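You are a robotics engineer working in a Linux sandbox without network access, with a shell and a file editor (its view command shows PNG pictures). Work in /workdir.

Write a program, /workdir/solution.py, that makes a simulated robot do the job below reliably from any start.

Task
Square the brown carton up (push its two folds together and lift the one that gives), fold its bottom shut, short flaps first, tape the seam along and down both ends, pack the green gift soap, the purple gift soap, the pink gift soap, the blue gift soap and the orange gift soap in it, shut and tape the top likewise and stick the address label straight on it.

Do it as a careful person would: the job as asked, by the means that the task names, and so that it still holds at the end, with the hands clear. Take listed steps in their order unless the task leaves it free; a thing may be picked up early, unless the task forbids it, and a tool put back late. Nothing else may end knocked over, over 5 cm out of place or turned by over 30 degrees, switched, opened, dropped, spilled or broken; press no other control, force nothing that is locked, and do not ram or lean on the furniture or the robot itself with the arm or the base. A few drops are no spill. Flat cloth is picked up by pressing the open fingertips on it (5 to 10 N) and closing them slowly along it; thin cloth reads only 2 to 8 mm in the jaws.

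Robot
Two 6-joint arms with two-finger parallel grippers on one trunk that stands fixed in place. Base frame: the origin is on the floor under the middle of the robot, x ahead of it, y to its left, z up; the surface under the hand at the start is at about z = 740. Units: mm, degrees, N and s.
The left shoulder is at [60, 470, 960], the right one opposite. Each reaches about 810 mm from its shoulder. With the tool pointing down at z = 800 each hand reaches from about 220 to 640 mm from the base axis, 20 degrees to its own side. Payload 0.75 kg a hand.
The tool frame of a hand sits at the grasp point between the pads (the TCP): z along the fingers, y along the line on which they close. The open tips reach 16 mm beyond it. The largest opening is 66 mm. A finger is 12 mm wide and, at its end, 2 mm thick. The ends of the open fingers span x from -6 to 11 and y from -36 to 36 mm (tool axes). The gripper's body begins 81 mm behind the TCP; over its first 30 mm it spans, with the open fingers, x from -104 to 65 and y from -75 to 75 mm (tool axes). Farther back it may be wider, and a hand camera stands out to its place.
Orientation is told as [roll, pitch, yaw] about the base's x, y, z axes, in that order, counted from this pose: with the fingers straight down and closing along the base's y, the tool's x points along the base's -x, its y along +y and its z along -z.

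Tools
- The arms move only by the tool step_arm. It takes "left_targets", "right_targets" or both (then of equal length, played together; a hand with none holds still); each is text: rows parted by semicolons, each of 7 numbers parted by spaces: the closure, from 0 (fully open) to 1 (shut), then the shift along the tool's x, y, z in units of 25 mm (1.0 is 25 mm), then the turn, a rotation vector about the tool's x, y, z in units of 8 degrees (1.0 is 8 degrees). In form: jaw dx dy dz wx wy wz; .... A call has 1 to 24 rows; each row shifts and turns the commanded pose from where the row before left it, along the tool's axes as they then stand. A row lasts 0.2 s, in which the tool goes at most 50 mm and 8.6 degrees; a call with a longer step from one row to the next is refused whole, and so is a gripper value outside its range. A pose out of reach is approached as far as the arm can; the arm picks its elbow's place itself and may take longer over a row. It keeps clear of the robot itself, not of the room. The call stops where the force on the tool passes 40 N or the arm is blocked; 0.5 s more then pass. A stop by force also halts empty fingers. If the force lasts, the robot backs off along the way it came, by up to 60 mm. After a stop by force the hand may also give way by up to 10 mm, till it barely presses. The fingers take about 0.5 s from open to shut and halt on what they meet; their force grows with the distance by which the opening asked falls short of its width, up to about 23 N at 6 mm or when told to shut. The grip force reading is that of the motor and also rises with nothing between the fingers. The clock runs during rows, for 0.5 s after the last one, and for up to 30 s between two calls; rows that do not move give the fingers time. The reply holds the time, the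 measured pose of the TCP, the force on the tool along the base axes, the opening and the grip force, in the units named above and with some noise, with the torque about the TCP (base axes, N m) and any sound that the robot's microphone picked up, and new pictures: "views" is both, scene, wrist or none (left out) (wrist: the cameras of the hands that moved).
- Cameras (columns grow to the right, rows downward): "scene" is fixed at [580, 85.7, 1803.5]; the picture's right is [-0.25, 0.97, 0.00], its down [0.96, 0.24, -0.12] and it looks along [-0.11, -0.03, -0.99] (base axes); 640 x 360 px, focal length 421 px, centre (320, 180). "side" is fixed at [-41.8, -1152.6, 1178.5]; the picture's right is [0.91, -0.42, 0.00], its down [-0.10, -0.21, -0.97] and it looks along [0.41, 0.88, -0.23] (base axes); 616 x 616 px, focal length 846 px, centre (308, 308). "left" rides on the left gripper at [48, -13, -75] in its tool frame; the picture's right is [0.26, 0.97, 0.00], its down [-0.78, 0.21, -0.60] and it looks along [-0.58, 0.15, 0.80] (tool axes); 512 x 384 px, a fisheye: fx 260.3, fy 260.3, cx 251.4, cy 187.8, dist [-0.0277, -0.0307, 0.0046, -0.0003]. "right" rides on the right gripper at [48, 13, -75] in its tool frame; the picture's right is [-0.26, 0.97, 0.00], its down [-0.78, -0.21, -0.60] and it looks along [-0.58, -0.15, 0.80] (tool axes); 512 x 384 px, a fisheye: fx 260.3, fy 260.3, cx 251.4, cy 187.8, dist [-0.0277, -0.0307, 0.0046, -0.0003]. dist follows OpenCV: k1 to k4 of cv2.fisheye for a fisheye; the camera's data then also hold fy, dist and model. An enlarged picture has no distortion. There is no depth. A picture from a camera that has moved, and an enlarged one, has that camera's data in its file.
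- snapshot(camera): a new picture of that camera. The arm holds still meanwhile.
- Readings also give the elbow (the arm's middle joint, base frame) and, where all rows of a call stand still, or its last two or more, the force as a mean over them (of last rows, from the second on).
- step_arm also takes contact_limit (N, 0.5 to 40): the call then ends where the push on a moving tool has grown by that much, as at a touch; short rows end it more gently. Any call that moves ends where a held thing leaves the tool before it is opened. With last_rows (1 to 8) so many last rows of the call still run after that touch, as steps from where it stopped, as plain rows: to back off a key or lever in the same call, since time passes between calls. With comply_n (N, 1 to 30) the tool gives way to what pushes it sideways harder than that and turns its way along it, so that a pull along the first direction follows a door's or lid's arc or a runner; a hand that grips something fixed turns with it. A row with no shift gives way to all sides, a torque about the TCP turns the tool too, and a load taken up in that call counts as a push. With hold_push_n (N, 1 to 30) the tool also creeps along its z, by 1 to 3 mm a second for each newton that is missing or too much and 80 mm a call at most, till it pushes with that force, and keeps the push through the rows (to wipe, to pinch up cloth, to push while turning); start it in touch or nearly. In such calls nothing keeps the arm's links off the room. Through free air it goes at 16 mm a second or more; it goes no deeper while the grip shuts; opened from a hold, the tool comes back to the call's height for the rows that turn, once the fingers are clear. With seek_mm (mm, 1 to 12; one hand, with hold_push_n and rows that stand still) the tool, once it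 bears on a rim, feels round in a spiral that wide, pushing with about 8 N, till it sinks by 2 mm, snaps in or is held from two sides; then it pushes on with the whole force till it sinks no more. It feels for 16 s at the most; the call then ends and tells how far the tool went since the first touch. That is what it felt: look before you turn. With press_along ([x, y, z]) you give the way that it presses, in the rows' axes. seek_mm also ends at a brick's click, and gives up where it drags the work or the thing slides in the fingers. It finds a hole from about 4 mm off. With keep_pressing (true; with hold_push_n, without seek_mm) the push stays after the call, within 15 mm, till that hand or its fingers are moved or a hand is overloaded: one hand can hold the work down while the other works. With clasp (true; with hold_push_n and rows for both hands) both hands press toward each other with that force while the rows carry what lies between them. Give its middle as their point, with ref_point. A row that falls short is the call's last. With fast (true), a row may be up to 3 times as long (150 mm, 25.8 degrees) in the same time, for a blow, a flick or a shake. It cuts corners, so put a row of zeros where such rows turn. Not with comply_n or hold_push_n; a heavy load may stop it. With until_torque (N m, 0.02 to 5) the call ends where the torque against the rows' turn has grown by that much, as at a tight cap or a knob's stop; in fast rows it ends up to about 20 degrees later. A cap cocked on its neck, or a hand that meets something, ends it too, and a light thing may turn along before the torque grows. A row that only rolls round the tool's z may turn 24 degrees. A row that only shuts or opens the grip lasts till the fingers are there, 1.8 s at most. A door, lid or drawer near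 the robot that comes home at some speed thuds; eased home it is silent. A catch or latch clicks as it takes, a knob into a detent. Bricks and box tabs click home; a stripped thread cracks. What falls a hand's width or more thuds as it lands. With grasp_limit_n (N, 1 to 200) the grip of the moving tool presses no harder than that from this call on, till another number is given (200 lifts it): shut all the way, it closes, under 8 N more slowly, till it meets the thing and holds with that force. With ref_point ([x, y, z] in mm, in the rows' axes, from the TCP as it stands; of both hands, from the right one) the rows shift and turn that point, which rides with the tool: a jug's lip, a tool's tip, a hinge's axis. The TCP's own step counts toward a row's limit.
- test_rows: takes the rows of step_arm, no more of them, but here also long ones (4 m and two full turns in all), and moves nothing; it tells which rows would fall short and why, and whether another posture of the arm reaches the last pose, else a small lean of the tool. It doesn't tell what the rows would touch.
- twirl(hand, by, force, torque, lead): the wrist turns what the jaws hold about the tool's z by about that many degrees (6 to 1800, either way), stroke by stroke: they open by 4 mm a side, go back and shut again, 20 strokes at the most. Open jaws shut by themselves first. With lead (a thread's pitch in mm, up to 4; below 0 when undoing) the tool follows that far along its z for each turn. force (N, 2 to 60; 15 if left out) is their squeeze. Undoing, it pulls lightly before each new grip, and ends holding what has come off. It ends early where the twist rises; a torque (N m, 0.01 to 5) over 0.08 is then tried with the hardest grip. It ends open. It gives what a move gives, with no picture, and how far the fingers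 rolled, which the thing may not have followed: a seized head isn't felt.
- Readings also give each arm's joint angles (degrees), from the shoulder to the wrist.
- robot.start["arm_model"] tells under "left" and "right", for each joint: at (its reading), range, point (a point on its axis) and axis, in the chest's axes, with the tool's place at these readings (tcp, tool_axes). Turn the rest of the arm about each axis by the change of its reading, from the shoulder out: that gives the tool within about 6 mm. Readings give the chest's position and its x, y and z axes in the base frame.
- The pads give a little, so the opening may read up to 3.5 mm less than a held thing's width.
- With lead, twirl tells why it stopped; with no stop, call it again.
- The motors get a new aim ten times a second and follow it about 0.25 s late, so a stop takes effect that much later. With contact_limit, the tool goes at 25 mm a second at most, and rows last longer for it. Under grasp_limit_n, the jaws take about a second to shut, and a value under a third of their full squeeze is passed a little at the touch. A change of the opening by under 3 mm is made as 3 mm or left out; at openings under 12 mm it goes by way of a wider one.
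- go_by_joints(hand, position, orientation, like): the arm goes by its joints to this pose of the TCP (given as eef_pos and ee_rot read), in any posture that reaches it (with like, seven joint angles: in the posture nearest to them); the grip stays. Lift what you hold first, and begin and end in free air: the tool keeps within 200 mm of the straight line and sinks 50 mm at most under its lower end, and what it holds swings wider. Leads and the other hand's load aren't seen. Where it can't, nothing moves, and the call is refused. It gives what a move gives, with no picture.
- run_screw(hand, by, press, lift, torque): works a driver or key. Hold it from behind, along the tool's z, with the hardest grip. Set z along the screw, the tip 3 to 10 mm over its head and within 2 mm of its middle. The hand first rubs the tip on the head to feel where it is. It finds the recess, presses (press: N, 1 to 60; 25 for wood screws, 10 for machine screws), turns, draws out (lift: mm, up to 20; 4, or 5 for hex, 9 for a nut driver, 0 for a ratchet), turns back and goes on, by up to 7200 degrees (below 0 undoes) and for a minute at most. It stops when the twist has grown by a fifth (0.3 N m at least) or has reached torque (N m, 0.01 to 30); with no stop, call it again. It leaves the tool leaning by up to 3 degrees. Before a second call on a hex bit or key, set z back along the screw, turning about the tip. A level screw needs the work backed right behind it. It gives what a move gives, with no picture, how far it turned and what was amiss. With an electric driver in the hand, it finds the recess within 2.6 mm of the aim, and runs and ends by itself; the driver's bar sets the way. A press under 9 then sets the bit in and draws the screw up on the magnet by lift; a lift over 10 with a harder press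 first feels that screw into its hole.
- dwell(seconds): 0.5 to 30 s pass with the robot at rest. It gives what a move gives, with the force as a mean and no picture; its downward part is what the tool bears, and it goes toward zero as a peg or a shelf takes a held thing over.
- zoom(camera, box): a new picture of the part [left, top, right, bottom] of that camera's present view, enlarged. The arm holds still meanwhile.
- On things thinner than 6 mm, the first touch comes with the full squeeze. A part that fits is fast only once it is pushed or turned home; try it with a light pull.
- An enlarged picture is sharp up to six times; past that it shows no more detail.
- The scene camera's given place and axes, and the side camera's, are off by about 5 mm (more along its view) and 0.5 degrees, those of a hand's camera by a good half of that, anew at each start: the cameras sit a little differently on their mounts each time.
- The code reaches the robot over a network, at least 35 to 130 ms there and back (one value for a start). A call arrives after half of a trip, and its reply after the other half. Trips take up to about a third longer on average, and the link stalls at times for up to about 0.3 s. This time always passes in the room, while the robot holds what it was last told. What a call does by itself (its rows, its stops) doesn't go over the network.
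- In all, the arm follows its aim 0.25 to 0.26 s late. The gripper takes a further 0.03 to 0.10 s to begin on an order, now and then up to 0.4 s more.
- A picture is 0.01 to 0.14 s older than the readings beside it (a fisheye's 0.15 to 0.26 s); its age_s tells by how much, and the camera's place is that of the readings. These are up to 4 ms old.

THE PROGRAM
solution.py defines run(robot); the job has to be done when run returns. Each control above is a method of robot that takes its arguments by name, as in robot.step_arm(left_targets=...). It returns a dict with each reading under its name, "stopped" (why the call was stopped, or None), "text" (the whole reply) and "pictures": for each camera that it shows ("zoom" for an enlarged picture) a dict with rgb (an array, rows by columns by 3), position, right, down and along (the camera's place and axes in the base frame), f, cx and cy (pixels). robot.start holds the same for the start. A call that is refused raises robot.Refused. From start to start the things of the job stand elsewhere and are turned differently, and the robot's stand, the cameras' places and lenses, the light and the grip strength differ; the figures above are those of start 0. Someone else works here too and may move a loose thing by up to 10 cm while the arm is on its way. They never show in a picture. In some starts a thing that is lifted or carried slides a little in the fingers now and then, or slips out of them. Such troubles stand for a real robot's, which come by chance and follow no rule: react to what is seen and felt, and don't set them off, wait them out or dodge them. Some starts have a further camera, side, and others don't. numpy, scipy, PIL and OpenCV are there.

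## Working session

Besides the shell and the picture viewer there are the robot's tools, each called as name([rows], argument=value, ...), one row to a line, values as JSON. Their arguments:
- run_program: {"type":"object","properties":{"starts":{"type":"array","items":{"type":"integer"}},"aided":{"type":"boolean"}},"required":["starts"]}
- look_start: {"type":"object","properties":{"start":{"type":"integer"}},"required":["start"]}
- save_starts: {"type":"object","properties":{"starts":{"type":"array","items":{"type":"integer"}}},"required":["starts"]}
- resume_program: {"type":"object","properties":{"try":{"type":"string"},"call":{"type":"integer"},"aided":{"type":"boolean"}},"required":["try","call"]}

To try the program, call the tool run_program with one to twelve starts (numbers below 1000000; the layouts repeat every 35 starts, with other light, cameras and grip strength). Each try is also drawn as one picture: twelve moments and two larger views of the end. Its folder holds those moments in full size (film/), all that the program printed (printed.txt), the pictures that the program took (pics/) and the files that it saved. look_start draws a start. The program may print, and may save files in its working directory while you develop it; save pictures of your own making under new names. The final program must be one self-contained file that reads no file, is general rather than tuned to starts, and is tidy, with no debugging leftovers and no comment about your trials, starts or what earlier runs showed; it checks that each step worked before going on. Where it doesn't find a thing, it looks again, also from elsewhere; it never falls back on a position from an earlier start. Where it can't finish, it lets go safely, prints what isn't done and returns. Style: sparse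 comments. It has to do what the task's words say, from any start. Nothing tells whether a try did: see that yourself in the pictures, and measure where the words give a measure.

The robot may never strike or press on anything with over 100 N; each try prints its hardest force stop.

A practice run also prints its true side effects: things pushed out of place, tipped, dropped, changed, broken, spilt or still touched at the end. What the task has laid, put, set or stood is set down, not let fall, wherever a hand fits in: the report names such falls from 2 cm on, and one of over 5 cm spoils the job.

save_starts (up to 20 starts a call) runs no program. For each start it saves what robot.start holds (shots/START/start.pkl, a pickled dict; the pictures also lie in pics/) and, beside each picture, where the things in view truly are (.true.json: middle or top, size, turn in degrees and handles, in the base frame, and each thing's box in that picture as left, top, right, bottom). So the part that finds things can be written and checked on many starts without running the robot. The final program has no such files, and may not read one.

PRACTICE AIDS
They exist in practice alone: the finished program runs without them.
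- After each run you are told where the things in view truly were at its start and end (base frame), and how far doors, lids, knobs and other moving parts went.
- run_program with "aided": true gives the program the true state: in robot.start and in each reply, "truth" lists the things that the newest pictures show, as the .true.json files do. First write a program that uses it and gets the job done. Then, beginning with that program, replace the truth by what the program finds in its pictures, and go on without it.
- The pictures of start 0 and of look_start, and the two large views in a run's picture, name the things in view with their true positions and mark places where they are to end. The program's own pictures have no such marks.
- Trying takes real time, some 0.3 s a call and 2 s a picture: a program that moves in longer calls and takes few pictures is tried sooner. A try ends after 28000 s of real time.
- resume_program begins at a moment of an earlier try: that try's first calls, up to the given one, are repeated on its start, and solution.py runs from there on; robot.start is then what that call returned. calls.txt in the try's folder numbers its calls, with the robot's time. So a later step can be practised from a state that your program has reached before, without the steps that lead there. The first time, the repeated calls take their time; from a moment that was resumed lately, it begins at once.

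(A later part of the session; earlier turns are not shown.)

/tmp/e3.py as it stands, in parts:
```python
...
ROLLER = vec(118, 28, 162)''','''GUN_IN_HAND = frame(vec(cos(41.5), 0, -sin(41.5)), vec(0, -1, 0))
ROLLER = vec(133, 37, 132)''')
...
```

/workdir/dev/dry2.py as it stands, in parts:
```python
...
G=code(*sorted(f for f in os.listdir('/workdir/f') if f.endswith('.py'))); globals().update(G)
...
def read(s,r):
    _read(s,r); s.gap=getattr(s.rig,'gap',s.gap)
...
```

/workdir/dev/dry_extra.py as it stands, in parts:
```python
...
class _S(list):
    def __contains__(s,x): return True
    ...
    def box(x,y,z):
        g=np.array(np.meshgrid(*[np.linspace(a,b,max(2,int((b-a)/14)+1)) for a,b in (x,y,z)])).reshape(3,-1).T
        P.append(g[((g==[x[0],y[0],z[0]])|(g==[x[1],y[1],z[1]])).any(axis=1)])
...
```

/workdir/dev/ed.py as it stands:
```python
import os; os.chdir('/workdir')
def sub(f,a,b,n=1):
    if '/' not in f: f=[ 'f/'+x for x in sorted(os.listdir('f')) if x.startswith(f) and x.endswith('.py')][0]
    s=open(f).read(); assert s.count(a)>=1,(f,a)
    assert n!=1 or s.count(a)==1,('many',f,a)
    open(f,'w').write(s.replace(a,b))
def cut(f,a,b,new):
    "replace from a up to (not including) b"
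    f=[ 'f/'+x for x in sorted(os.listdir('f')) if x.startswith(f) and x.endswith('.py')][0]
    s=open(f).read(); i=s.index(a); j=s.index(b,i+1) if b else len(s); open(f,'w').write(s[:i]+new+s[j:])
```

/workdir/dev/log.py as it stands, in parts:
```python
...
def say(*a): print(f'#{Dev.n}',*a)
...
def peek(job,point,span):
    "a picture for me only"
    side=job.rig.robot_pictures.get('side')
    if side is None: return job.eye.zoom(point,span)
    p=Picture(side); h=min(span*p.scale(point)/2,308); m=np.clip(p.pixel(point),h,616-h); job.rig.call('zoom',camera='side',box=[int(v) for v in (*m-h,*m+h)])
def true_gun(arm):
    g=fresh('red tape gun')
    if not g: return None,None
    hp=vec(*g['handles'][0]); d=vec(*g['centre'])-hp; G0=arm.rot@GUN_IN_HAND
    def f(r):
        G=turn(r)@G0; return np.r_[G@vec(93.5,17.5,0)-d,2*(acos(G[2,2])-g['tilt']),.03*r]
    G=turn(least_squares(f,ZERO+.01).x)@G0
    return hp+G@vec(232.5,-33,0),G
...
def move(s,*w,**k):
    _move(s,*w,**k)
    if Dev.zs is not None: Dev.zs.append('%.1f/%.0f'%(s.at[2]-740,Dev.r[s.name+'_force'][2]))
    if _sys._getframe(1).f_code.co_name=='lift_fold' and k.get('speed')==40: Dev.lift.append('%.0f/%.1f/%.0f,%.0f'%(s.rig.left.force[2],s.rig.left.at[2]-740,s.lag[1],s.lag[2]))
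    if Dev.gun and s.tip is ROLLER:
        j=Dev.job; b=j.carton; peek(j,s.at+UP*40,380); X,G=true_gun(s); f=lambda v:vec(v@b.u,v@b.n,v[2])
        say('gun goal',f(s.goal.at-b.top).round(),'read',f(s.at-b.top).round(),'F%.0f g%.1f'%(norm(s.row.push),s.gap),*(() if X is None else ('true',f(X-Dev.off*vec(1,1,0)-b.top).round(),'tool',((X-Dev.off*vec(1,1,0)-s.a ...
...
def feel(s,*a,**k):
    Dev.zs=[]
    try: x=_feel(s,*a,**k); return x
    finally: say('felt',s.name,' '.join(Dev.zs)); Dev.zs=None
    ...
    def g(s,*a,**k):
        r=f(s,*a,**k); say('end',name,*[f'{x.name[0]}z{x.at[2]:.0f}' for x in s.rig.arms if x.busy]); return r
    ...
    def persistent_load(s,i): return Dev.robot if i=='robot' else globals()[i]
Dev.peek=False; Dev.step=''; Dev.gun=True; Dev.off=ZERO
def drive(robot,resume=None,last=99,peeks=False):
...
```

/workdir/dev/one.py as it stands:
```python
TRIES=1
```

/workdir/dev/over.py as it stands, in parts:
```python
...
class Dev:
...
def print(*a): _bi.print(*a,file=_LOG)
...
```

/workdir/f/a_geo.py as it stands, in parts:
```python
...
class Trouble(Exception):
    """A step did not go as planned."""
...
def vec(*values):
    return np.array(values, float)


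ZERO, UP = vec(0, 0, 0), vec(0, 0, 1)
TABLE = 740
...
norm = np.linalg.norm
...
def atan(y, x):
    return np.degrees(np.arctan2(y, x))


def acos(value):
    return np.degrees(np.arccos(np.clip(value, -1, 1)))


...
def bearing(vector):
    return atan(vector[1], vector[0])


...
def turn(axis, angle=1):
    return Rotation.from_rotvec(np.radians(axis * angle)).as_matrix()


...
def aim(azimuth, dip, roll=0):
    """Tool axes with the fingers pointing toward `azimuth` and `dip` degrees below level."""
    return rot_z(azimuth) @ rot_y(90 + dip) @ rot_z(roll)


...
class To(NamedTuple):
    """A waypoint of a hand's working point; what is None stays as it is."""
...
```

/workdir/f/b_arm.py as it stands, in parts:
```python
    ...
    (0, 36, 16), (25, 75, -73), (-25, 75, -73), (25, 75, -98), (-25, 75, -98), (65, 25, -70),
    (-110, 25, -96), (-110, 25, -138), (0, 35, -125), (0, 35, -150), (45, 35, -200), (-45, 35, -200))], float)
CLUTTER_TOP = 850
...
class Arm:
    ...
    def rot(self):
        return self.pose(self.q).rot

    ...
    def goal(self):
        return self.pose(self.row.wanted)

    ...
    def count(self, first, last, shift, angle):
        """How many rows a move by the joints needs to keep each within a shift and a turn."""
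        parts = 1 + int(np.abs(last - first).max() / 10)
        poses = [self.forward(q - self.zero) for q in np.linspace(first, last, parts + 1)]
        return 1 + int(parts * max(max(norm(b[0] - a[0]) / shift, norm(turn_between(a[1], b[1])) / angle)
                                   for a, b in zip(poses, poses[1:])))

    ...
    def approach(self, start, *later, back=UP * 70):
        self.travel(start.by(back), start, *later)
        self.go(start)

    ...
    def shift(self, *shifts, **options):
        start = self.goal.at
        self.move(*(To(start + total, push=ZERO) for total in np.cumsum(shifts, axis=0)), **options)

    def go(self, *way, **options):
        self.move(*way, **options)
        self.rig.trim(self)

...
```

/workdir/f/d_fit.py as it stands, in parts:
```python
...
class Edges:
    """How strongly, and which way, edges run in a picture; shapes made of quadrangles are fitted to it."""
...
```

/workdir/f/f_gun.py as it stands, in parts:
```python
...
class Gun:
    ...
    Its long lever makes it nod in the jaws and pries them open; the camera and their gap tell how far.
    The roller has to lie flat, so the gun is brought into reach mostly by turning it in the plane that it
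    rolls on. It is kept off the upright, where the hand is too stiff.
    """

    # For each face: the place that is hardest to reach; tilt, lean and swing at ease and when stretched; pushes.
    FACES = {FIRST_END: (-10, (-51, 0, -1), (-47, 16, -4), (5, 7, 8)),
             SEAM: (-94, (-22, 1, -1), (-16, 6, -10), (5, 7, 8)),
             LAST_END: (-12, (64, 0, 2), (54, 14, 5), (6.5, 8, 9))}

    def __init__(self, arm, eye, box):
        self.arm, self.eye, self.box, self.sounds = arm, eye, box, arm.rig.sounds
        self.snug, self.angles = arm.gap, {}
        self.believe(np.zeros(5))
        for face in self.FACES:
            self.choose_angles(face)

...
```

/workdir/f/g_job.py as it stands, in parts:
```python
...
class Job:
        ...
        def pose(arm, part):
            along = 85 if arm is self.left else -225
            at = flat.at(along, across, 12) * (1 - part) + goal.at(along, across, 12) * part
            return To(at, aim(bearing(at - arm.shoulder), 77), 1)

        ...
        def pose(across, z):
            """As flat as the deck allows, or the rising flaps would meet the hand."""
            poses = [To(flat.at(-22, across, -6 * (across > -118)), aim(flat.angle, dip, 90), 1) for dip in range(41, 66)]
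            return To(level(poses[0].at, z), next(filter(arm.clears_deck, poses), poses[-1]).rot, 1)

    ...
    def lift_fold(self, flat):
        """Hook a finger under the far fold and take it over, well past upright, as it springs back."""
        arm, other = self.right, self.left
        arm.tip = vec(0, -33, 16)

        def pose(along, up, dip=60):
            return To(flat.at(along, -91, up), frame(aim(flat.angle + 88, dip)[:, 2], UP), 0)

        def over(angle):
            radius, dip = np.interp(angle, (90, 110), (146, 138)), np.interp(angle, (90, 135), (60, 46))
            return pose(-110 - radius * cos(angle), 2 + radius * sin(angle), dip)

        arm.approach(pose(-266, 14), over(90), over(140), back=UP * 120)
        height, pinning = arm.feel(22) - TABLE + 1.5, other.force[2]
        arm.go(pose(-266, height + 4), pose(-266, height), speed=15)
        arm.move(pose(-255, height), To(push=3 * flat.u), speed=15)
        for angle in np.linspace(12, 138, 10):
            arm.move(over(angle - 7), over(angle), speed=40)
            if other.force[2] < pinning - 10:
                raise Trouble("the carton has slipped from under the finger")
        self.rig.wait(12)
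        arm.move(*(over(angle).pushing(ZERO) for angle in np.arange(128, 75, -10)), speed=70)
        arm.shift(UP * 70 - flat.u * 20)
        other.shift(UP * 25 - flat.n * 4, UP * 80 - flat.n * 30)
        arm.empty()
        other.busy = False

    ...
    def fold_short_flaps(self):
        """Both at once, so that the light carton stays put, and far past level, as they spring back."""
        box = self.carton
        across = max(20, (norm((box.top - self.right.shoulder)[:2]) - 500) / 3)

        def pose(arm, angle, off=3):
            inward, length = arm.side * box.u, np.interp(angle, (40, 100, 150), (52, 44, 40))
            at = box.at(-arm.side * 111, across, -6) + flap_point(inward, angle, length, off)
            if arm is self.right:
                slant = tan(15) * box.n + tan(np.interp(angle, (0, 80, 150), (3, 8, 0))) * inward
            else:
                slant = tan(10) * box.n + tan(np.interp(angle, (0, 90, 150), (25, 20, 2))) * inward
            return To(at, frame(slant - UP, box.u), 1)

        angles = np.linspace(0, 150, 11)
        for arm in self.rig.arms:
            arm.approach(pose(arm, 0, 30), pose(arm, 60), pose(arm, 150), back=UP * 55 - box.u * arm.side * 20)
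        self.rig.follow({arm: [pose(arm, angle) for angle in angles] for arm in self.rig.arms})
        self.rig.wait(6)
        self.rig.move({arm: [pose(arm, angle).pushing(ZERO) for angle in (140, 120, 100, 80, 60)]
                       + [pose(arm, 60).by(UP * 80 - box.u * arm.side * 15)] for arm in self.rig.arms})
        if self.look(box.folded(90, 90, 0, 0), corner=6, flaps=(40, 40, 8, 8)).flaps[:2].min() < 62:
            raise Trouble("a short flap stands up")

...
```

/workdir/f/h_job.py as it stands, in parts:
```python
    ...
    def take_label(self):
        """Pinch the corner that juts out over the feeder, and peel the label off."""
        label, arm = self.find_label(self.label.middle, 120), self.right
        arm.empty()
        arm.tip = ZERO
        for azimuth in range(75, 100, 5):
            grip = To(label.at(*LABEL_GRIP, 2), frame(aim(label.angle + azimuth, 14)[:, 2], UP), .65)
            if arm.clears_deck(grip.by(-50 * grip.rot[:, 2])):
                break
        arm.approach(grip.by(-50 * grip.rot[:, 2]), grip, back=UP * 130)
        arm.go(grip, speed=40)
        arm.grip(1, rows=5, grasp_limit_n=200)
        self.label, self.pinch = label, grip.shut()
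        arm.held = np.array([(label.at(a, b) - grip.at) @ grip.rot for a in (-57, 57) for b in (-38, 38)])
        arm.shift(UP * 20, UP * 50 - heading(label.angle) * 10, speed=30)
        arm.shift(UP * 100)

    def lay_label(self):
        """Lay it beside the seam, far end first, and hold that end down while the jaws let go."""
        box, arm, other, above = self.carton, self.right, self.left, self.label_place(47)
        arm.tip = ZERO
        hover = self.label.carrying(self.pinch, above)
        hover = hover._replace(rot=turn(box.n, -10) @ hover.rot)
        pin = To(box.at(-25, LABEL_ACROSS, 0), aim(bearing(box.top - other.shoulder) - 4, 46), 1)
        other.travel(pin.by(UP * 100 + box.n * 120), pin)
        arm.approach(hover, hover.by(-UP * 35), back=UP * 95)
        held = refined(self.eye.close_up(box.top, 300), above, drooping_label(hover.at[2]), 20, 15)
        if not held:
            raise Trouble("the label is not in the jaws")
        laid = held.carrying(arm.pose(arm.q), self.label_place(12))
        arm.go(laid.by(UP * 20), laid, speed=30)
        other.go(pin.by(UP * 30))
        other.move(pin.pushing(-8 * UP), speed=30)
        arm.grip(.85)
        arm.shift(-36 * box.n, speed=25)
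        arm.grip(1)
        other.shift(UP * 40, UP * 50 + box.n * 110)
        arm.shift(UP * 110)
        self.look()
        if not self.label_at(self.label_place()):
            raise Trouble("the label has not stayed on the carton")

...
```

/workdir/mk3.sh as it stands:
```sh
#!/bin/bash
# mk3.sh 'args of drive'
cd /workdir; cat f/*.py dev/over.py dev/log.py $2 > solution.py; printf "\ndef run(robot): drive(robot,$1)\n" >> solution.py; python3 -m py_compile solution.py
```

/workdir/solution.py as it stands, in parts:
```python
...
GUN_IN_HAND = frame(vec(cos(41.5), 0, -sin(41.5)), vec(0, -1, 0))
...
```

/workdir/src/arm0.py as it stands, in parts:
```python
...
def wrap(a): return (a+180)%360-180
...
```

```bash
cd /workdir && cat dev/dry2.py dev/dry_extra.py dev/all.sh dev/tr.sh dev/tl.sh; cat dev/t_gun2.py
```

```text
"kinematic dry run of the job over layouts: python3 dry2.py [-v] layouts..."
from ld import *
from lay import layout
from fake import Fake
import traceback,os
G=code(*sorted(f for f in os.listdir('/workdir/f') if f.endswith('.py'))); globals().update(G)
B=pickle.load(open('/workdir/dev/bounds.pkl','rb'))
def bounds(i):
    E,c,a=B[i]; lx=layout(i)['label'][0]
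    if i in (9,16,17,21,34): E=min((208,258,308),key=lambda e:abs(lx-e-118)); c=(E+(355 if i==34 else 378),c[1],740)
    return E,Thing(vec(*c),a)
G['SAG'][:]=0; G['STICTION'][:]=0; G['STICTION_LOADED'][:]=0; G['STIFFNESS'][:]*=1e3
class Dry(Job):
    stage=''
    def look(s,expected=None,*_,**k):
        if expected is not None and not hasattr(s,'edge'): expected=Carton(LYING,s.L['c'],s.L['yaw']+90,2)
        s.carton=s.rig.carton=expected or s.carton; s.rig.tuck(); return s.carton
    def find_label(s,*a): return Thing(vec(*s.L['label'],824),s.L.get('lyaw',-90)+90)
    def find_gun(s): return Thing(s.label.at(0,109,-46),s.label.angle)
    def find_soaps(s): return {k:Thing(vec(*c,779),y) for k,(c,y) in s.L['soaps'].items()}
Eye.survey=lambda s:None
G['refined']=lambda p,t,*a:t; G['taped_part']=lambda *a:1; G['find_label']=lambda p,near,span,angle:Thing(near,angle)
def feel(s,reach,way=-UP): z=752 if s.side<0 else 741.5; s.move(To(level(s.at,z))); return s.at[2]
Arm.feel=feel
_read=Arm.read
def read(s,r):
    _read(s,r); s.gap=getattr(s.rig,'gap',s.gap)
Arm.read=read
GAPS=dict(take_soap=49,stand_up=3,take_gun=21,splay=3,drag=3,pack=49,take_label=.5)
def wrapstage(n):
    f=getattr(Job,n)
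    def g(s,*a,**k):
        old=s.stage; s.stage=n; s.rig.gap=GAPS.get(n,getattr(s.rig,'gap',0)); r=f(s,*a,**k); s.stage=old; return r
    setattr(Dry,n,g)
ST='slide pin lift_fold stand_up fold_short_flaps fold_long_flaps hold_shut take_gun run_tape put_gun clasp splay pack drag hold_short_flaps fold_top take_label lay_label press_label'.split()
for n in ST:
    if hasattr(Job,n): wrapstage(n)
if os.path.exists('/workdir/dev/dry_extra.py'): exec(open('/workdir/dev/dry_extra.py').read())
GUNPTS=ROLLER+np.array([(128+53*cos(a)-232.5,29+53*sin(a)+33,z) for a in range(0,360,30) for z in (-29,29)])@GUN_IN_HAND.T
V='-v' in sys.argv; ids=[int(a) for a in sys.argv[1:] if a[0]!='-'] or range(35)
for i in ids:
    r=Fake(i,G); j=Dry(r); j.L=layout(i); G['find_bounds']=lambda *a:bounds(i); W={}
    def watch(h,q):
        a=r.A[h]; p,R,(P,_)=a.forward(q); o=p+(np.vstack([HAND_OUTLINE,GUNPTS]) if j.stage=='run_tape' and h=='right' else HAND_OUTLINE)@R.T; w=W.setdefault((j.stage,h[0]),[0,999,999,999,999])
        if j.stage==os.environ.get('DRAW'): TRACE.append(o)
        low=o[o[:,2]<839]; w[0]=max(w[0],norm(P[3]-P[0])); w[1]=min(w[1],margin(q)); w[2]=min(w[2],abs(q[4]))
        w[3]=min(w[3],low[:,0].min()-185 if len(low) else 999); w[4]=min(w[4],((o[:,2]-740)*.72-j.rig.card.ahead(o)+999*((o[:,1]<getattr(j,'right_bound',0)+5)|(o[:,1]>getattr(j,'right_bound',0)+490))).min())
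    r.watch=watch; r.both=lambda:hands_apart(r,j.stage); msg=''
    try:
        for step in STEPS: step(j) if callable(step) else getattr(j,step)()
    except Trouble as t: msg=f'FAIL {j.stage}: {t}'+(traceback.format_exc() if V else '')
    bad=[f"{k[0][:12]}.{k[1]}:"+','.join(n+f'{v:.0f}' for n,v,b in zip(('w','m','s','deck','card'),w,(w[0]>564,w[1]<3,w[2]<6,w[3]<0,w[4]<5)) if b or V) for k,w in W.items() if V or w[0]>564 or w[1]<3 or w[2]<6 or w[3]<0 or w[4]<5]
    print(i,f't{r.t:.0f}',('\n  ' if V else ' ').join(bad),'|',*[f'{k[0][:9]}.{k[1]}{v:.0f}' for k,v in LEAN.items() if v>4],'| near',*[f'{k[:11]}{v:.0f}' for k,v in NEAR.items() if v<30],msg); '-w' in sys.argv and print(*[(k,v) for k,v in WHERE.items() if NEAR[k]<30],sep='\n'); LEAN.clear(); NEAR.clear()
    if TRACE:
        pic=Picture(r.start['pictures']['scene']); im=cv2.resize(pic.rgb,None,fx=2,fy=2); P=np.vstack(TRACE); TRACE.clear(); c=j.rig.card
        gap=(P[:,2]-740)*.72-c.ahead(P)
        for p in pic.pixel(P[gap<3]): cv2.circle(im,tuple((2*p).astype(int).tolist()),2,(255,0,0),-1)
        for p in pic.pixel(np.array([c.at(0,y) for y in range(-300,300,10)])): cv2.circle(im,tuple((2*p).astype(int).tolist()),1,(0,255,255),-1)
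        m=(2*pic.pixel(c.at(-60,-100))).astype(int); im=im[max(m[1]-200,0):m[1]+200,max(m[0]-280,0):m[0]+280].copy(); cv2.putText(im,str(i),(4,16),0,.55,(255,255,0),2)
        globals().setdefault('IMS',[]).append(im); sheet(IMS,3)
STEPS=[lambda j:[s() for n,s in j.steps()]]
Dry.find_soap=lambda s,c:s.soaps[c]
Dry.find_label=lambda s,near,span,angle=0:Thing(vec(*s.L['label'],824),s.L.get('lyaw',-90)+90) if angle==0 else Thing(near,angle)
Eye.glance=lambda *a:None
class _S(list):
    def __contains__(s,x): return True
_ri=Rig.__init__
def _i(s,r): _ri(s,r); s.sounds=_S()
Rig.__init__=_i
_eased=Arm.eased
def eased(s,p):
    q=_eased(s,p)
    if q is not p and sys._getframe(2).f_code.co_name=='track' and sys._getframe(3).f_code.co_name!='track' and 'postures' not in [sys._getframe(k).f_code.co_name for k in (3,4)]:
        k=(j.stage,s.name[0]); LEAN[k]=max(LEAN.get(k,0),norm(turn_between(p.rot,q.rot)))
    return q
Arm.eased=eased; LEAN={}
if '-q' in sys.argv:
    _play=Rig.play
    def play(s,paths,**k):
        if j.stage in os.environ.get('S','').split(): print(j.stage,*[f'{a.name[0]} {p[-1][0].round()}' for a,p in paths.items()],sys._getframe(2).f_lineno)
        _play(s,paths,**k)
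    Rig.play=play
def _cloud():
    P=[]
    def box(x,y,z):
        g=np.array(np.meshgrid(*[np.linspace(a,b,max(2,int((b-a)/14)+1)) for a,b in (x,y,z)])).reshape(3,-1).T
        P.append(g[((g==[x[0],y[0],z[0]])|(g==[x[1],y[1],z[1]])).any(axis=1)])
    box((-28,28),(-75,75),(-98,-73)); box((45,65),(-25,25),(-90,-70)); box((-110,-60),(-25,25),(-138,-96)); box((-32,32),(-32,32),(-200,-98))
    return np.vstack(P)
CLOUD=_cloud()
def hand_cloud(a,q,jaw):
    p,R,_=a.forward(q); g=33*(1-jaw)
    F=[(sx*x,sy*(g+y),z) for z,x,y in ((16,5,2),(5,9,8),(-5,12,13),(-20,17,19),(-35,22,25),(-50,30,25),(-70,30,25)) for sx in (-1,0,1) for sy in (-1,1)]
    return p+np.vstack([CLOUD,F])@R.T
NEAR={}
def hands_apart(r,stage):
    c=[hand_cloud(r.A[h],r.q[h],r.jaw[h]) for h in ('left','right')]
    if norm(c[0].mean(0)-c[1].mean(0))<400:
        from scipy.spatial.distance import cdist
        D=cdist(*c)
        if D.min()<NEAR.get(stage,999):
            NEAR[stage]=D.min(); ix=np.unravel_index(D.argmin(),D.shape); WHERE[stage]=[((c[k][ix[k]]-r.A[h].forward(r.q[h])[0])@r.A[h].forward(r.q[h])[1]).round() for k,h in enumerate(('left','right'))]+[sys._getframe(7).f_lineno]
WHERE={}
TRACE=[]
#!/bin/bash
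cd /workdir/dev; export OMP_NUM_THREADS=1
python3 dry2.py $(seq 0 17) > /tmp/d1.txt 2>&1 & python3 dry2.py $(seq 18 34) > /tmp/d2.txt 2>&1; wait; cat /tmp/d1.txt /tmp/d2.txt | cut -c1-260
#!/bin/bash
# tr.sh run : troubles and endings
for d in /workdir/runs/$1_start*; do echo "--- ${d##*_}"; grep -E "TROUBLE|FAILED|DONE|STOP|taped|ends|label|Error" $d/log.txt | grep -v "== " | cut -c1-${2:-190} | sed 's/np.float64//g; s/array//g' | awk '{k=$2 $3 $4 $5 $6; if(c[k]++<2)print}'; done
#!/bin/bash
# tl.sh run start from-step [lines] : compact log
grep -A${4:-400} "== $3 " /workdir/runs/$1_start$2/log.txt | sed 's/np.float64//g; s/array//g; s/\. / /g; s/\.\]/]/g; s/\[ */[/g; s/  */ /g; s/gun goal/G/; s/NOTE heard://; s/ lean / /; s/ swing / /; s/ read / /; s/out of reach, approached as far as the arm can//' | cut -c1-150
from t_gun import *
import time
def prism(outline,low,high):
    return [[(*a,low),(*b,low),(*b,high),(*a,high)] for a,b in zip(outline,np.roll(outline,-1,axis=0))]
ring=[(128+53*cos(a),27+53*sin(a)) for a in range(0,360,30)]
H=[(-60,-10.5),(69,-10.5),(69,10.5),(-60,10.5)]; plate=[[(72,-14,-29),(240,-34,-29),(163,43,-29),(72,43,-29)]]
QS=[np.array(q,float) for q in (prism(H,-15,15)+prism(ring,-24,24)+plate,prism(H,-15,15)+prism(ring,-24,24),prism(H,-15,15)+prism(ring,-24,-23.9)+prism(ring,23.9,24)+plate)]
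def shape_at(tcp,rot,Q):
    def shape(S):
        R=rot@Rotation.from_euler('yz',S[:,:2],True).as_matrix()@GUN_IN_HAND
        return np.einsum('sij,qkj->sqki',R,Q+vec(-44,0,11))+(tcp+S[:,2:])[:,None,None]
    return shape
for n,w,s,t,m,tcp,rot,hp,R in triples(sys.argv[1]):
    true=Rotation.from_matrix(rot.T@R@GUN_IN_HAND.T).as_euler('yzx',True); b=Carton(ON_FLAPS,m['box'],m['box'][2]); f=lambda v:vec(v@b.u,v@b.n,v[2]).round()
    X=hp+R@vec(232.5,-33,0)-m['off']*vec(1,1,0); p=Picture(s,m['error']); print(n,true.round(),end=' ')
    for Q in QS:
        t0=time.time(); a,sa=Edges(p,tcp).fit(shape_at(tcp,rot,Q),vec(5,true[1]+2,0,0,0),vec(16,5,4,4,0),vec(2,2,1,1,1))
        print('|',(a[:2]-true[:2]).round(),f(shape_at(tcp,rot,vec(232.5,-33,0)[None,None])(a[None])[0,0,0]-X),'%.2f'%sa,end=' ')
    print('%.1f'%(time.time()-t0))
```

```bash
cd /workdir && cat > /tmp/e1.py <<'EOF'
import sys; sys.path.insert(0,'/workdir/dev')
from ed import *
sub('b','''    (-110, 25, -96), (-110, 25, -138), (0, 35, -125), (0, 35, -150), (45, 35, -200), (-45, 35, -200))], float)''',
'''    (-110, 25, -96), (-110, 25, -138), (-45, 35, -200), *((36, 35, -back) for back in range(125, 201, 15)))], float)''')
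sub('g','np.interp(angle, (90, 110), (146, 138))','np.interp(angle, (85, 120), (146, 130))')
cut('g','        arm.approach(pose(-266, 14), over(90)','        arm.move(pose(-255, height)','''        arm.approach(pose(-271, 18), over(90), over(140), back=UP * 120)
        for along in (-271, -279, -264):
            arm.go(pose(along, 18), speed=30)
            height, pinning = arm.feel(26) - TABLE + 1.5, other.force[2]
            if height < 9:
                break
            arm.move(pose(along, 22), speed=30)
        else:
            raise Trouble("there is no bare table beside the carton")
        arm.go(pose(along, height + 4), pose(along, height), speed=15)
''')
sub('g','.flaps[:2].min() < 62','.flaps[:2].min() < 50')
sub('dev/log.py','Dev.gun and s.tip is ROLLER','Dev.gun and norm(s.tip)>100')
sub('dev/log.py','G0=arm.rot@GUN_IN_HAND','G0=arm.rot@Dev.held.axes')
open('dev/log.py','a').write('''
_bel=Gun.believe
def believe(s,st): Dev.held=s; _bel(s,st)
Gun.believe=believe
def gun_line(g):
    s,b=g.arm,g.box; X,G=true_gun(s); f=lambda v:vec(v@b.u,v@b.n,v[2])
    out=['goal',f(s.goal.at-b.top).round(),'read',f(s.at-b.top).round(),'F%.0f g%.1f'%(norm(s.row.push),s.gap)]
    if X is not None: out+=['true',f(X-Dev.off*vec(1,1,0)-b.top).round(),Rotation.from_matrix(s.rot.T@G@GUN_IN_HAND.T).as_euler('yzx',True).round(),'tls %.0f %.0f %.0f'%(atan(-f(G[:,0])[0],-G[2,0]),acos(G[2,2])-90,wrap(bearing(G[:,2])-b.angle+180))]
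    return out
_see=Gun.see
def see(s,face):
    Dev.meta=dict(q=s.arm.q,zero=s.arm.zero,error=s.eye.error,box=s.box.state,off=Dev.off,prior=s.state); Dev.tag='gun'; Dev.score=0
    try: r=_see(s,face)
    finally: Dev.meta=None; Dev.tag=Dev.step
    say('see',face,s.state[:4].round(),'%.2f'%Dev.score,*gun_line(s)); return r
Gun.see=see
_fit=Edges.fit
def fit_(s,*a): r=_fit(s,*a); Dev.score=r[1]; return r
Edges.fit=fit_
_st=Gun.stroke
def stroke(s,*a):
    r=_st(s,*a); n=s.sounds.count('rip'); peek(Dev.job,s.arm.at+UP*40,380); say('stroke',a,r,n,*gun_line(s)); return r
Gun.stroke=stroke
''')
sub('dev/log.py',"Dev.gun=True; Dev.off","Dev.gun=False; Dev.off")
s=open('dev/dry2.py').read(); import re
s=re.sub(r'GUNPTS=.*\n','GUNPTS=(GUN_FACES.reshape(-1,3)-GUN_GRIP)@GUN_IN_HAND.T\n',s); open('dev/dry2.py','w').write(s)
sub('dev/dry_extra.py',"    def __contains__(s,x): return True\n","    def __contains__(s,x): return True\n    def count(s,x): return 9\n")
open('dev/dry_extra.py','a').write('''
_PRY,_NOD=map(float,os.environ.get('GUN','0 0').split())
def _see(s,face):
    s.believe(vec(_NOD,s.state[1] if face else 0,0,0,0)); return 0
Gun.see=_see; Gun.pried=lambda s:_PRY
''')
EOF
python3 /tmp/e1.py && ./mk3.sh "" && time dev/all.sh | cut -c1-200
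```

```text
0 t999 lay_label.r:deck-13 | | near lift_fold24 fold_short_24 run_tape29 splay10 hold_short_23 fold_top25 lay_label6 
1 t1016 run_tape.r:deck-139,card1 lay_label.r:deck-44 | | near lift_fold23 fold_short_25 run_tape29 splay10 hold_short_23 fold_top25 lay_label10 
2 t982 run_tape.r:deck-122 lay_label.r:deck-36 | | near lift_fold23 fold_short_24 run_tape29 splay10 hold_short_23 fold_top25 lay_label8 
3 t987 run_tape.r:deck-9 lay_label.r:deck-32 | | near lift_fold24 fold_short_21 run_tape29 splay10 hold_short_23 fold_top25 lay_label10 
4 t972 run_tape.r:deck-11 lay_label.r:deck-30 | | near lift_fold24 fold_short_21 run_tape29 splay10 hold_short_23 fold_top25 lay_label10 
5 t978 lay_label.r:deck-13 | | near lift_fold24 fold_short_23 run_tape29 splay10 hold_short_23 fold_top25 lay_label6 
6 t1006 run_tape.r:deck-84 lay_label.r:deck-15 | | near lift_fold24 run_tape29 splay10 hold_short_23 fold_top25 lay_label7 
7 t961 run_tape.r:deck-15 lay_label.r:deck-26 | | near lift_fold24 fold_short_21 run_tape29 splay11 hold_short_23 fold_top25 lay_label10 
8 t972 run_tape.r:deck-11 lay_label.r:deck-31 | | near lift_fold24 fold_short_21 run_tape29 splay10 hold_short_23 fold_top25 lay_label10 
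9 t1004 lay_label.r:deck-14 | | near lift_fold24 fold_short_26 run_tape29 splay10 hold_short_23 fold_top25 lay_label6 
10 t1006 run_tape.r:deck-123 lay_label.r:deck-37 | | near lift_fold24 fold_short_27 run_tape29 splay10 hold_short_23 fold_top25 lay_label8 
11 t974 lay_label.r:deck-9 | | near lift_fold24 fold_short_21 run_tape29 splay10 hold_short_23 fold_top25 lay_label6 
12 t1003 run_tape.r:deck-123 lay_label.r:deck-37 | | near lift_fold24 fold_short_27 run_tape29 splay10 hold_short_23 fold_top25 lay_label8 
13 t1009 run_tape.r:deck-123 lay_label.r:deck-37 | | near lift_fold24 fold_short_27 run_tape29 splay10 hold_short_23 fold_top25 lay_label8 
14 t978 lay_label.r:deck-9 | | near lift_fold24 fold_short_21 run_tape29 splay10 hold_short_23 fold_top25 lay_label6 
15 t1005 run_tape.r:deck-146 lay_label.r:deck-54 | | near lift_fold23 fold_short_25 run_tape29 splay10 hold_short_23 fold_top25 lay_label10 
16 t968 run_tape.r:deck-34 take_label.r:deck-1 lay_label.r:deck-45 | | near lift_fold23 fold_short_21 run_tape29 splay10 hold_short_23 fold_top25 lay_label12 
17 t966 run_tape.r:deck-13 lay_label.r:deck-28 | | near lift_fold24 fold_short_21 run_tape29 splay10 hold_short_23 fold_top25 lay_label10 
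18 t979 run_tape.r:deck-123 take_label.r:deck-4 lay_label.r:deck-37 | | near lift_fold24 fold_short_23 run_tape29 splay10 hold_short_23 fold_top25 lay_label9 
19 t966 lay_label.r:deck-3 | | near lift_fold24 fold_short_19 run_tape29 splay12 hold_short_23 fold_top25 lay_label6 
20 t980 run_tape.r:deck-124 lay_label.r:deck-37 | | near lift_fold24 fold_short_26 run_tape29 splay10 hold_short_23 fold_top25 lay_label8 
21 t996 run_tape.r:deck-8 lay_label.r:deck-33 | | near lift_fold24 fold_short_21 run_tape29 splay10 hold_short_23 fold_top25 lay_label9 
22 t980 lay_label.r:deck-10 | | near lift_fold24 fold_short_21 run_tape29 splay10 hold_short_23 fold_top25 lay_label6 
23 t968 run_tape.r:deck-11 lay_label.r:deck-31 | | near lift_fold24 fold_short_21 run_tape29 splay10 hold_short_23 fold_top25 lay_label10 
24 t973 run_tape.r:deck-121 lay_label.r:deck-15 | | near lift_fold24 fold_short_21 run_tape29 splay10 hold_short_23 fold_top25 lay_label11 
25 t973 run_tape.r:deck-32 lay_label.r:deck-47 | | near lift_fold23 fold_short_21 run_tape29 splay10 hold_short_23 fold_top25 lay_label12 
26 t966 run_tape.r:deck-16 lay_label.r:deck-25 | | near lift_fold24 fold_short_20 run_tape29 splay11 hold_short_23 fold_top25 lay_label10 
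27 t1011 lift_fold.l:deck-0 run_tape.r:deck-146,card-15 lay_label.r:deck-54 | | near lift_fold17 fold_short_25 run_tape29 splay10 hold_short_23 fold_top25 lay_label10 
28 t1008 .r:m3 run_tape.r:deck-84 put_gun.r:m2 clasp.r:m3 take_label.r:m3 lay_label.r:deck-15 | | near lift_fold24 run_tape29 splay10 hold_short_23 fold_top25 lay_label7 
29 t1004 pin.l:deck-4 lift_fold.l:deck-13 run_tape.r:deck-146 take_label.r:deck-4 lay_label.r:deck-49 | | near lift_fold12 fold_short_25 run_tape29 splay10 hold_short_23 fold_top25 lay_label11 
30 t978 run_tape.r:deck-149 lay_label.r:deck-51 | | near lift_fold23 fold_short_21 run_tape29 splay10 hold_short_23 fold_top25 lay_label11 
31 t974 run_tape.r:deck-12 pack.l:card-25 lay_label.r:deck-29 | | near lift_fold24 fold_short_21 run_tape29 splay10 hold_short_23 fold_top25 lay_label10 
32 t993 pin.l:deck-3 lift_fold.l:deck-3 run_tape.r:deck-145,card-22 take_label.r:deck-3 lay_label.r:deck-43 | | near lift_fold21 fold_short_21 run_tape29 splay10 hold_short_23 fold_top25 lay_label12 
33 t965 lay_label.r:deck-1 | | near lift_fold23 fold_short_17 splay18 hold_short_23 fold_top25 lay_label6 
34 t1012 run_tape.r:deck-124 lay_label.r:deck-37 | | near lift_fold23 fold_short_26 run_tape29 splay10 hold_short_23 fold_top25 lay_label8 
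real	1m33.629s
user	3m1.491s
sys	0m0.166s
```

```bash
cd /workdir; cat dev/t_deck.py; cat dev/t_dip.py; cat dev/fake.py
```

```text
from ld import *
from fake import Fake
G=code(*sorted(f for f in os.listdir('/workdir/f') if f.endswith('.py'))); globals().update(G)
r=Rig(Fake(29,G)); a=r.left
for az,dip in ((0,47),(-15,47),(-30,47),(-15,42),(-15,55),(-30,55),(-15,63)):
    print(az,dip,min(x for x in range(270,360) if a.clears_deck(To(vec(x,0,745),aim(az,dip,90)))))
a=r.right; a.tip=ZERO
for az in (60,75,90):
    try: print(az,min(x for x in range(215,360) if a.clears_deck(To(vec(x,-490,826),frame(aim(az,14)[:,2],UP)))))
    except Trouble as t: print(az,t)
from ld import *
from lay import layout
from fake import Fake
import os
G=code(*sorted(f for f in os.listdir('/workdir/f') if f.endswith('.py'))); globals().update(G)
B=pickle.load(open('/workdir/dev/bounds.pkl','rb'))
def bounds(i):
    E,c,a=B[i]; lx=layout(i)['label'][0]
    if i in (9,16,17,21,34): E=min((208,258,308),key=lambda e:abs(lx-e-118)); c=(E+(355 if i==34 else 378),c[1],740)
    return E,Thing(vec(*c),a)
out=[]
for i in range(35):
    r=Fake(i,G); j=Job(r); L=layout(i); j.label=Thing(vec(*L['label'],824),L.get('lyaw',-90)+90)
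    j.soaps={k:Thing(vec(*c,779),y) for k,(c,y) in L['soaps'].items()}
    j.right_bound=j.label.at(80,198)[1]; j.left_bound=min(s.at(a,b)[1] for s in j.soaps.values() for a in (-39,39) for b in (-25,25))
    j.edge,j.rig.card=bounds(i); flat=j.squaring_place(); arm=j.left
    d=[next((dip for dip in range(41,66) if arm.clears_deck(To(flat.at(-22,ac,4),aim(flat.angle,dip,90),1))),66) for ac in (-125,-112)]
    out.append(f'{i}: E{j.edge:.0f} card{j.rig.card.middle[0]:.0f},{j.rig.card.angle:.0f} x{flat.top[0]:.0f} a{flat.angle:.0f} dip{d}')
print('\n'.join(' | '.join(out[k:k+3]) for k in range(0,35,3)))
"kinematic stand-in for the robot"
import pickle,numpy as np,json
from scipy.spatial.transform import Rotation as Rot
R0=np.diag([-1.,1,-1])
class Fake:
    class Refused(Exception): pass
    def __init__(s,i,G):
        s.start=pickle.load(open(f'/workdir/shots/{i}/start.pkl','rb')); s.G=G; s.t=0; s.n=0; s.pics=0; s.i=i
        class Rg: robot=s
        s.A={h:G['Arm'](Rg,h) for h in ('left','right')}; s.q={h:a.q for h,a in s.A.items()}; s.jaw={h:0 for h in s.A}; s.watch=None
        for a in s.A.values(): a.tip=np.zeros(3)
    def reply(s,**k):
        s.n+=1; r=dict(stopped=None,text='',time_s=s.t,**k)
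        for h,a in s.A.items():
            q=s.q[h]; q=q+s.G['SAG']*a.gravity(q); p,R,_=a.forward(q)
            r.update({h+'_force':[0,0,0],h+'_eef_pos':p,h+'_ee_rot':Rot.from_matrix(R@R0).as_euler('xyz',True),h+'_finger_gap':66*(1-s.jaw[h]),h+'_joint angles':np.insert(q,2,0)})
        return r
    def step_arm(s,**k):
        T={h:np.array([[float(v) for v in r.split()] for r in k[h+'_targets'].split(';')]) for h in s.A if h+'_targets' in k}; P={h:s.A[h].forward(s.q[h])[:2] for h in T}
        n=len(list(T.values())[0]); assert n<=24
        for i in range(n):
            for h in T:
                a=s.A[h]; r=T[h][i]; p,R=P[h]
                assert np.linalg.norm(r[1:4])*25<=50 and np.linalg.norm(r[4:])*8<=8.6,r
                p=p+R@r[1:4]*25; R=R@Rot.from_rotvec(np.radians(r[4:]*8)).as_matrix(); s.q[h]=a.track([s.G['To'](p,R)],s.q[h])[0]; s.jaw[h]=r[0]; P[h]=p,R
                if s.watch: s.watch(h,s.q[h])
            s.both()
        s.t+=.2*n+.7; return s.reply()
    def go_by_joints(s,hand,position,orientation,like):
        s.q[hand]=np.delete(like,2); s.t+=1.5; return s.reply()
    def dwell(s,seconds): s.t+=seconds; return s.reply()
    def zoom(s,camera,box): s.pics+=1; return s.reply(pictures={'zoom':s.start['pictures'][camera]},truth=json.load(open(f'/workdir/shots/{s.i}/pics/000_scene.true.json'))['things']+json.load(open(f'/workdir/shots/{s.i}/pics/000_side.true.json'))['things'])
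    def snapshot(s,camera): s.pics+=1; return s.reply(pictures={camera:s.start['pictures'][camera]})
    def test_rows(s,**k): return s.reply()
```

View /workdir/start0/pics/000_side.png

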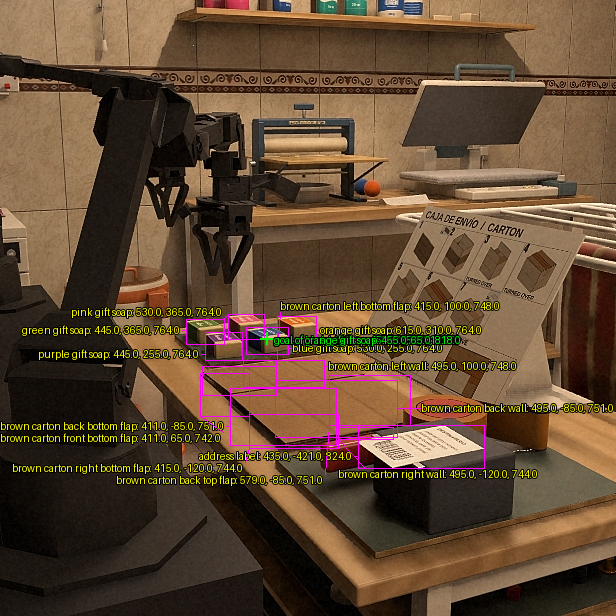

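View /workdir/start0/pics/000_scene.png

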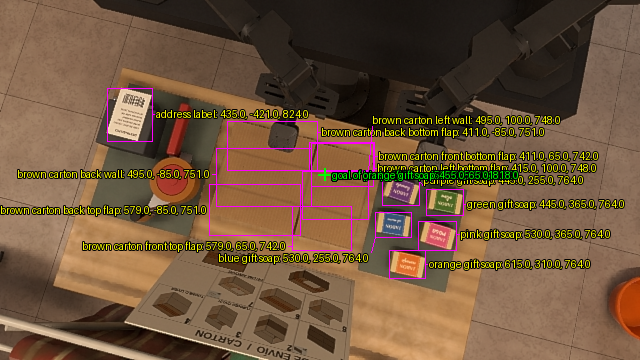

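```bash
cd /workdir/dev && python3 - <<'EOF'
import sys; sys.path.insert(0,'/workdir/dev')
from ed import *
sub('dev/dry2.py',"        low=o[o[:,2]<839];","""        if os.environ.get('DECK')==j.stage and ((o[:,2]<839)&(o[:,0]<185)).any():
            k=np.argmin(np.where(o[:,2]<839,o[:,0],999)); print(h,o[k].round(),'tool',((o[k]-p)@R).round(),'tcp',p.round(),[f'{f.name}:{f.lineno}' for f in traceback.extract_stack()[-12:-4] if f.name not in ('g','move','play','call')])
        low=o[o[:,2]<839];""")
EOF
cd /workdir/dev; DECK=run_tape python3 dry2.py 27 | cut -c1-220 | awk 'NR%3==1' | head -40;  DECK=lay_label python3 dry2.py 27 | cut -c1-220 | awk 'NR%4==1' | head -12
```

```text
right [185.  11. 837.] tool [82. 26. 40.] tcp [156.  78. 897.] ['<lambda>:1', 'tape:1383', 'run_tape:1445', 'stroke:1062', 'roll:1036']
right [ 57.  71. 837.] tool [ 25.  75. -73.] tcp [151.  82. 888.] ['<lambda>:1', 'tape:1383', 'run_tape:1447', 'cut:1091', 'shift:399']
right [ 43.  82. 837.] tool [ 25.  75. -73.] tcp [138.  94. 888.] ['<lambda>:1', 'tape:1383', 'run_tape:1447', 'cut:1091', 'shift:399']
right [ 167. -163.  838.] tool [  36.  -35. -125.] tcp [ 292. -116.  854.] ['<module>:52', '<lambda>:1', 'stick_label:1688', 'lay_label:1727', 'go:402']
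right [ 154. -171.  836.] tool [  36.  -35. -140.] tcp [ 292. -116.  849.] ['<module>:52', '<lambda>:1', 'stick_label:1688', 'lay_label:1730', 'grip:406']
right [ 143. -184.  836.] tool [  36.  -35. -140.] tcp [ 281. -130.  849.] ['<module>:52', '<lambda>:1', 'stick_label:1688', 'lay_label:1731', 'shift:399']
right [ 131. -198.  836.] tool [  36.  -35. -140.] tcp [ 269. -144.  849.] ['<module>:52', '<lambda>:1', 'stick_label:1688', 'lay_label:1731', 'shift:399']
right [ 169. -195.  810.] tool [ 25. -75. -98.] tcp [ 269. -144.  867.] ['<module>:52', '<lambda>:1', 'stick_label:1688', 'lay_label:1734', 'shift:399']
```

```bash
cd /workdir/dev && sed -i "s/def __contains__(s,x): return True/def __contains__(s,x): return x!='snap'/" dry_extra.py && for g in "0 0" "18 15" "8 -7"; do echo "GUN $g"; for l in 27 30 6; do GUN="$g" DECK=run_tape python3 dry2.py $l | cut -c1-200 | sed "s/'<lambda>:1', //" | awk '{a[NR]=$0} END{for(i=1;i<=NR;i++) if(i==NR || i%int(NR/4+1)==0) print a[i]}'; done; done
```

```text
GUN 0 0
right [185.  11. 832.] tool [82. 26. 40.] tcp [156.  78. 892.] ['tape:1383', 'run_tape:1445', 'stroke:1062', 'roll:1036']
27 t1019 lift_fold.l:deck-0 run_tape.r:deck-123,card-15 lay_label.r:deck-54 | | near lift_fold17 fold_short_25 run_tape29 splay10 hold_short_23 fold_top25 lay_label10 
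right [181.  30. 832.] tool [82. 26. 40.] tcp [150.  96. 892.] ['tape:1383', 'run_tape:1445', 'stroke:1062', 'roll:1036']
right [184.  29. 832.] tool [82. 26. 40.] tcp [155.  93. 895.] ['tape:1383', 'run_tape:1447', 'cut:1090', 'roll:1036']
30 t987 run_tape.r:deck-129 lay_label.r:deck-51 | | near lift_fold23 fold_short_21 run_tape29 splay10 hold_short_23 fold_top25 lay_label11 
right [118.  87. 837.] tool [ 25.  75. -73.] tcp [213.  92. 888.] ['tape:1383', 'run_tape:1445', 'stroke:1062', 'roll:1036']
6 t1014 run_tape.r:deck-67 lay_label.r:deck-15 | | near lift_fold24 run_tape29 splay10 hold_short_23 fold_top25 lay_label7 
GUN 18 15
27 t306 lift_fold.l:deck-0 | | near lift_fold17 fold_short_25 FAIL run_tape: the roller has missed the carton
30 t301  | | near lift_fold23 fold_short_21 FAIL run_tape: the roller has missed the carton
6 t303  | | near lift_fold24 FAIL run_tape: the roller has missed the carton
GUN 8 -7
27 t1021 lift_fold.l:deck-0 run_tape.r:card-15 lay_label.r:deck-54 | | near lift_fold17 fold_short_25 run_tape29 splay10 hold_short_23 fold_top25 lay_label10 
30 t988 lay_label.r:deck-51 | | near lift_fold23 fold_short_21 run_tape29 splay10 hold_short_23 fold_top25 lay_label11 
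6 t1016 lay_label.r:deck-15 | | near lift_fold24 run_tape29 splay10 hold_short_23 fold_top25 lay_label7 
```

```bash
cd /workdir && python3 - <<'EOF'
import sys; sys.path.insert(0,'/workdir/dev')
from ed import *
sub('f','(64, 0, 2)','(61, 0, 2)')
sub('h','aim(label.angle + azimuth, 14)','aim(label.angle + azimuth, 16)')
sub('h','arm.shift(-36 * box.n, speed=25)','arm.move(To(laid.at - 36 * box.n, turn(box.u, 12) @ laid.rot), speed=25)')
EOF
cd dev; python3 dry2.py 27 30 6 7 | cut -c1-150; cd ..; ./mk3.sh "" dev/one.py
```

```text
27 t1018 lift_fold.l:deck-0 run_tape.r:card-15 lay_label.r:deck-23 | | near lift_fold17 fold_short_25 run_tape29 splay10 hold_short_23 fold_top25 lay_
30 t986 run_tape.r:deck-1 lay_label.r:deck-20 | | near lift_fold23 fold_short_21 run_tape29 splay10 hold_short_23 fold_top25 lay_label11 
6 t1013  | | near lift_fold24 run_tape29 splay10 hold_short_23 fold_top25 lay_label6 
7 t969  | | near lift_fold24 fold_short_21 run_tape29 splay11 hold_short_23 fold_top25 lay_label10 
```

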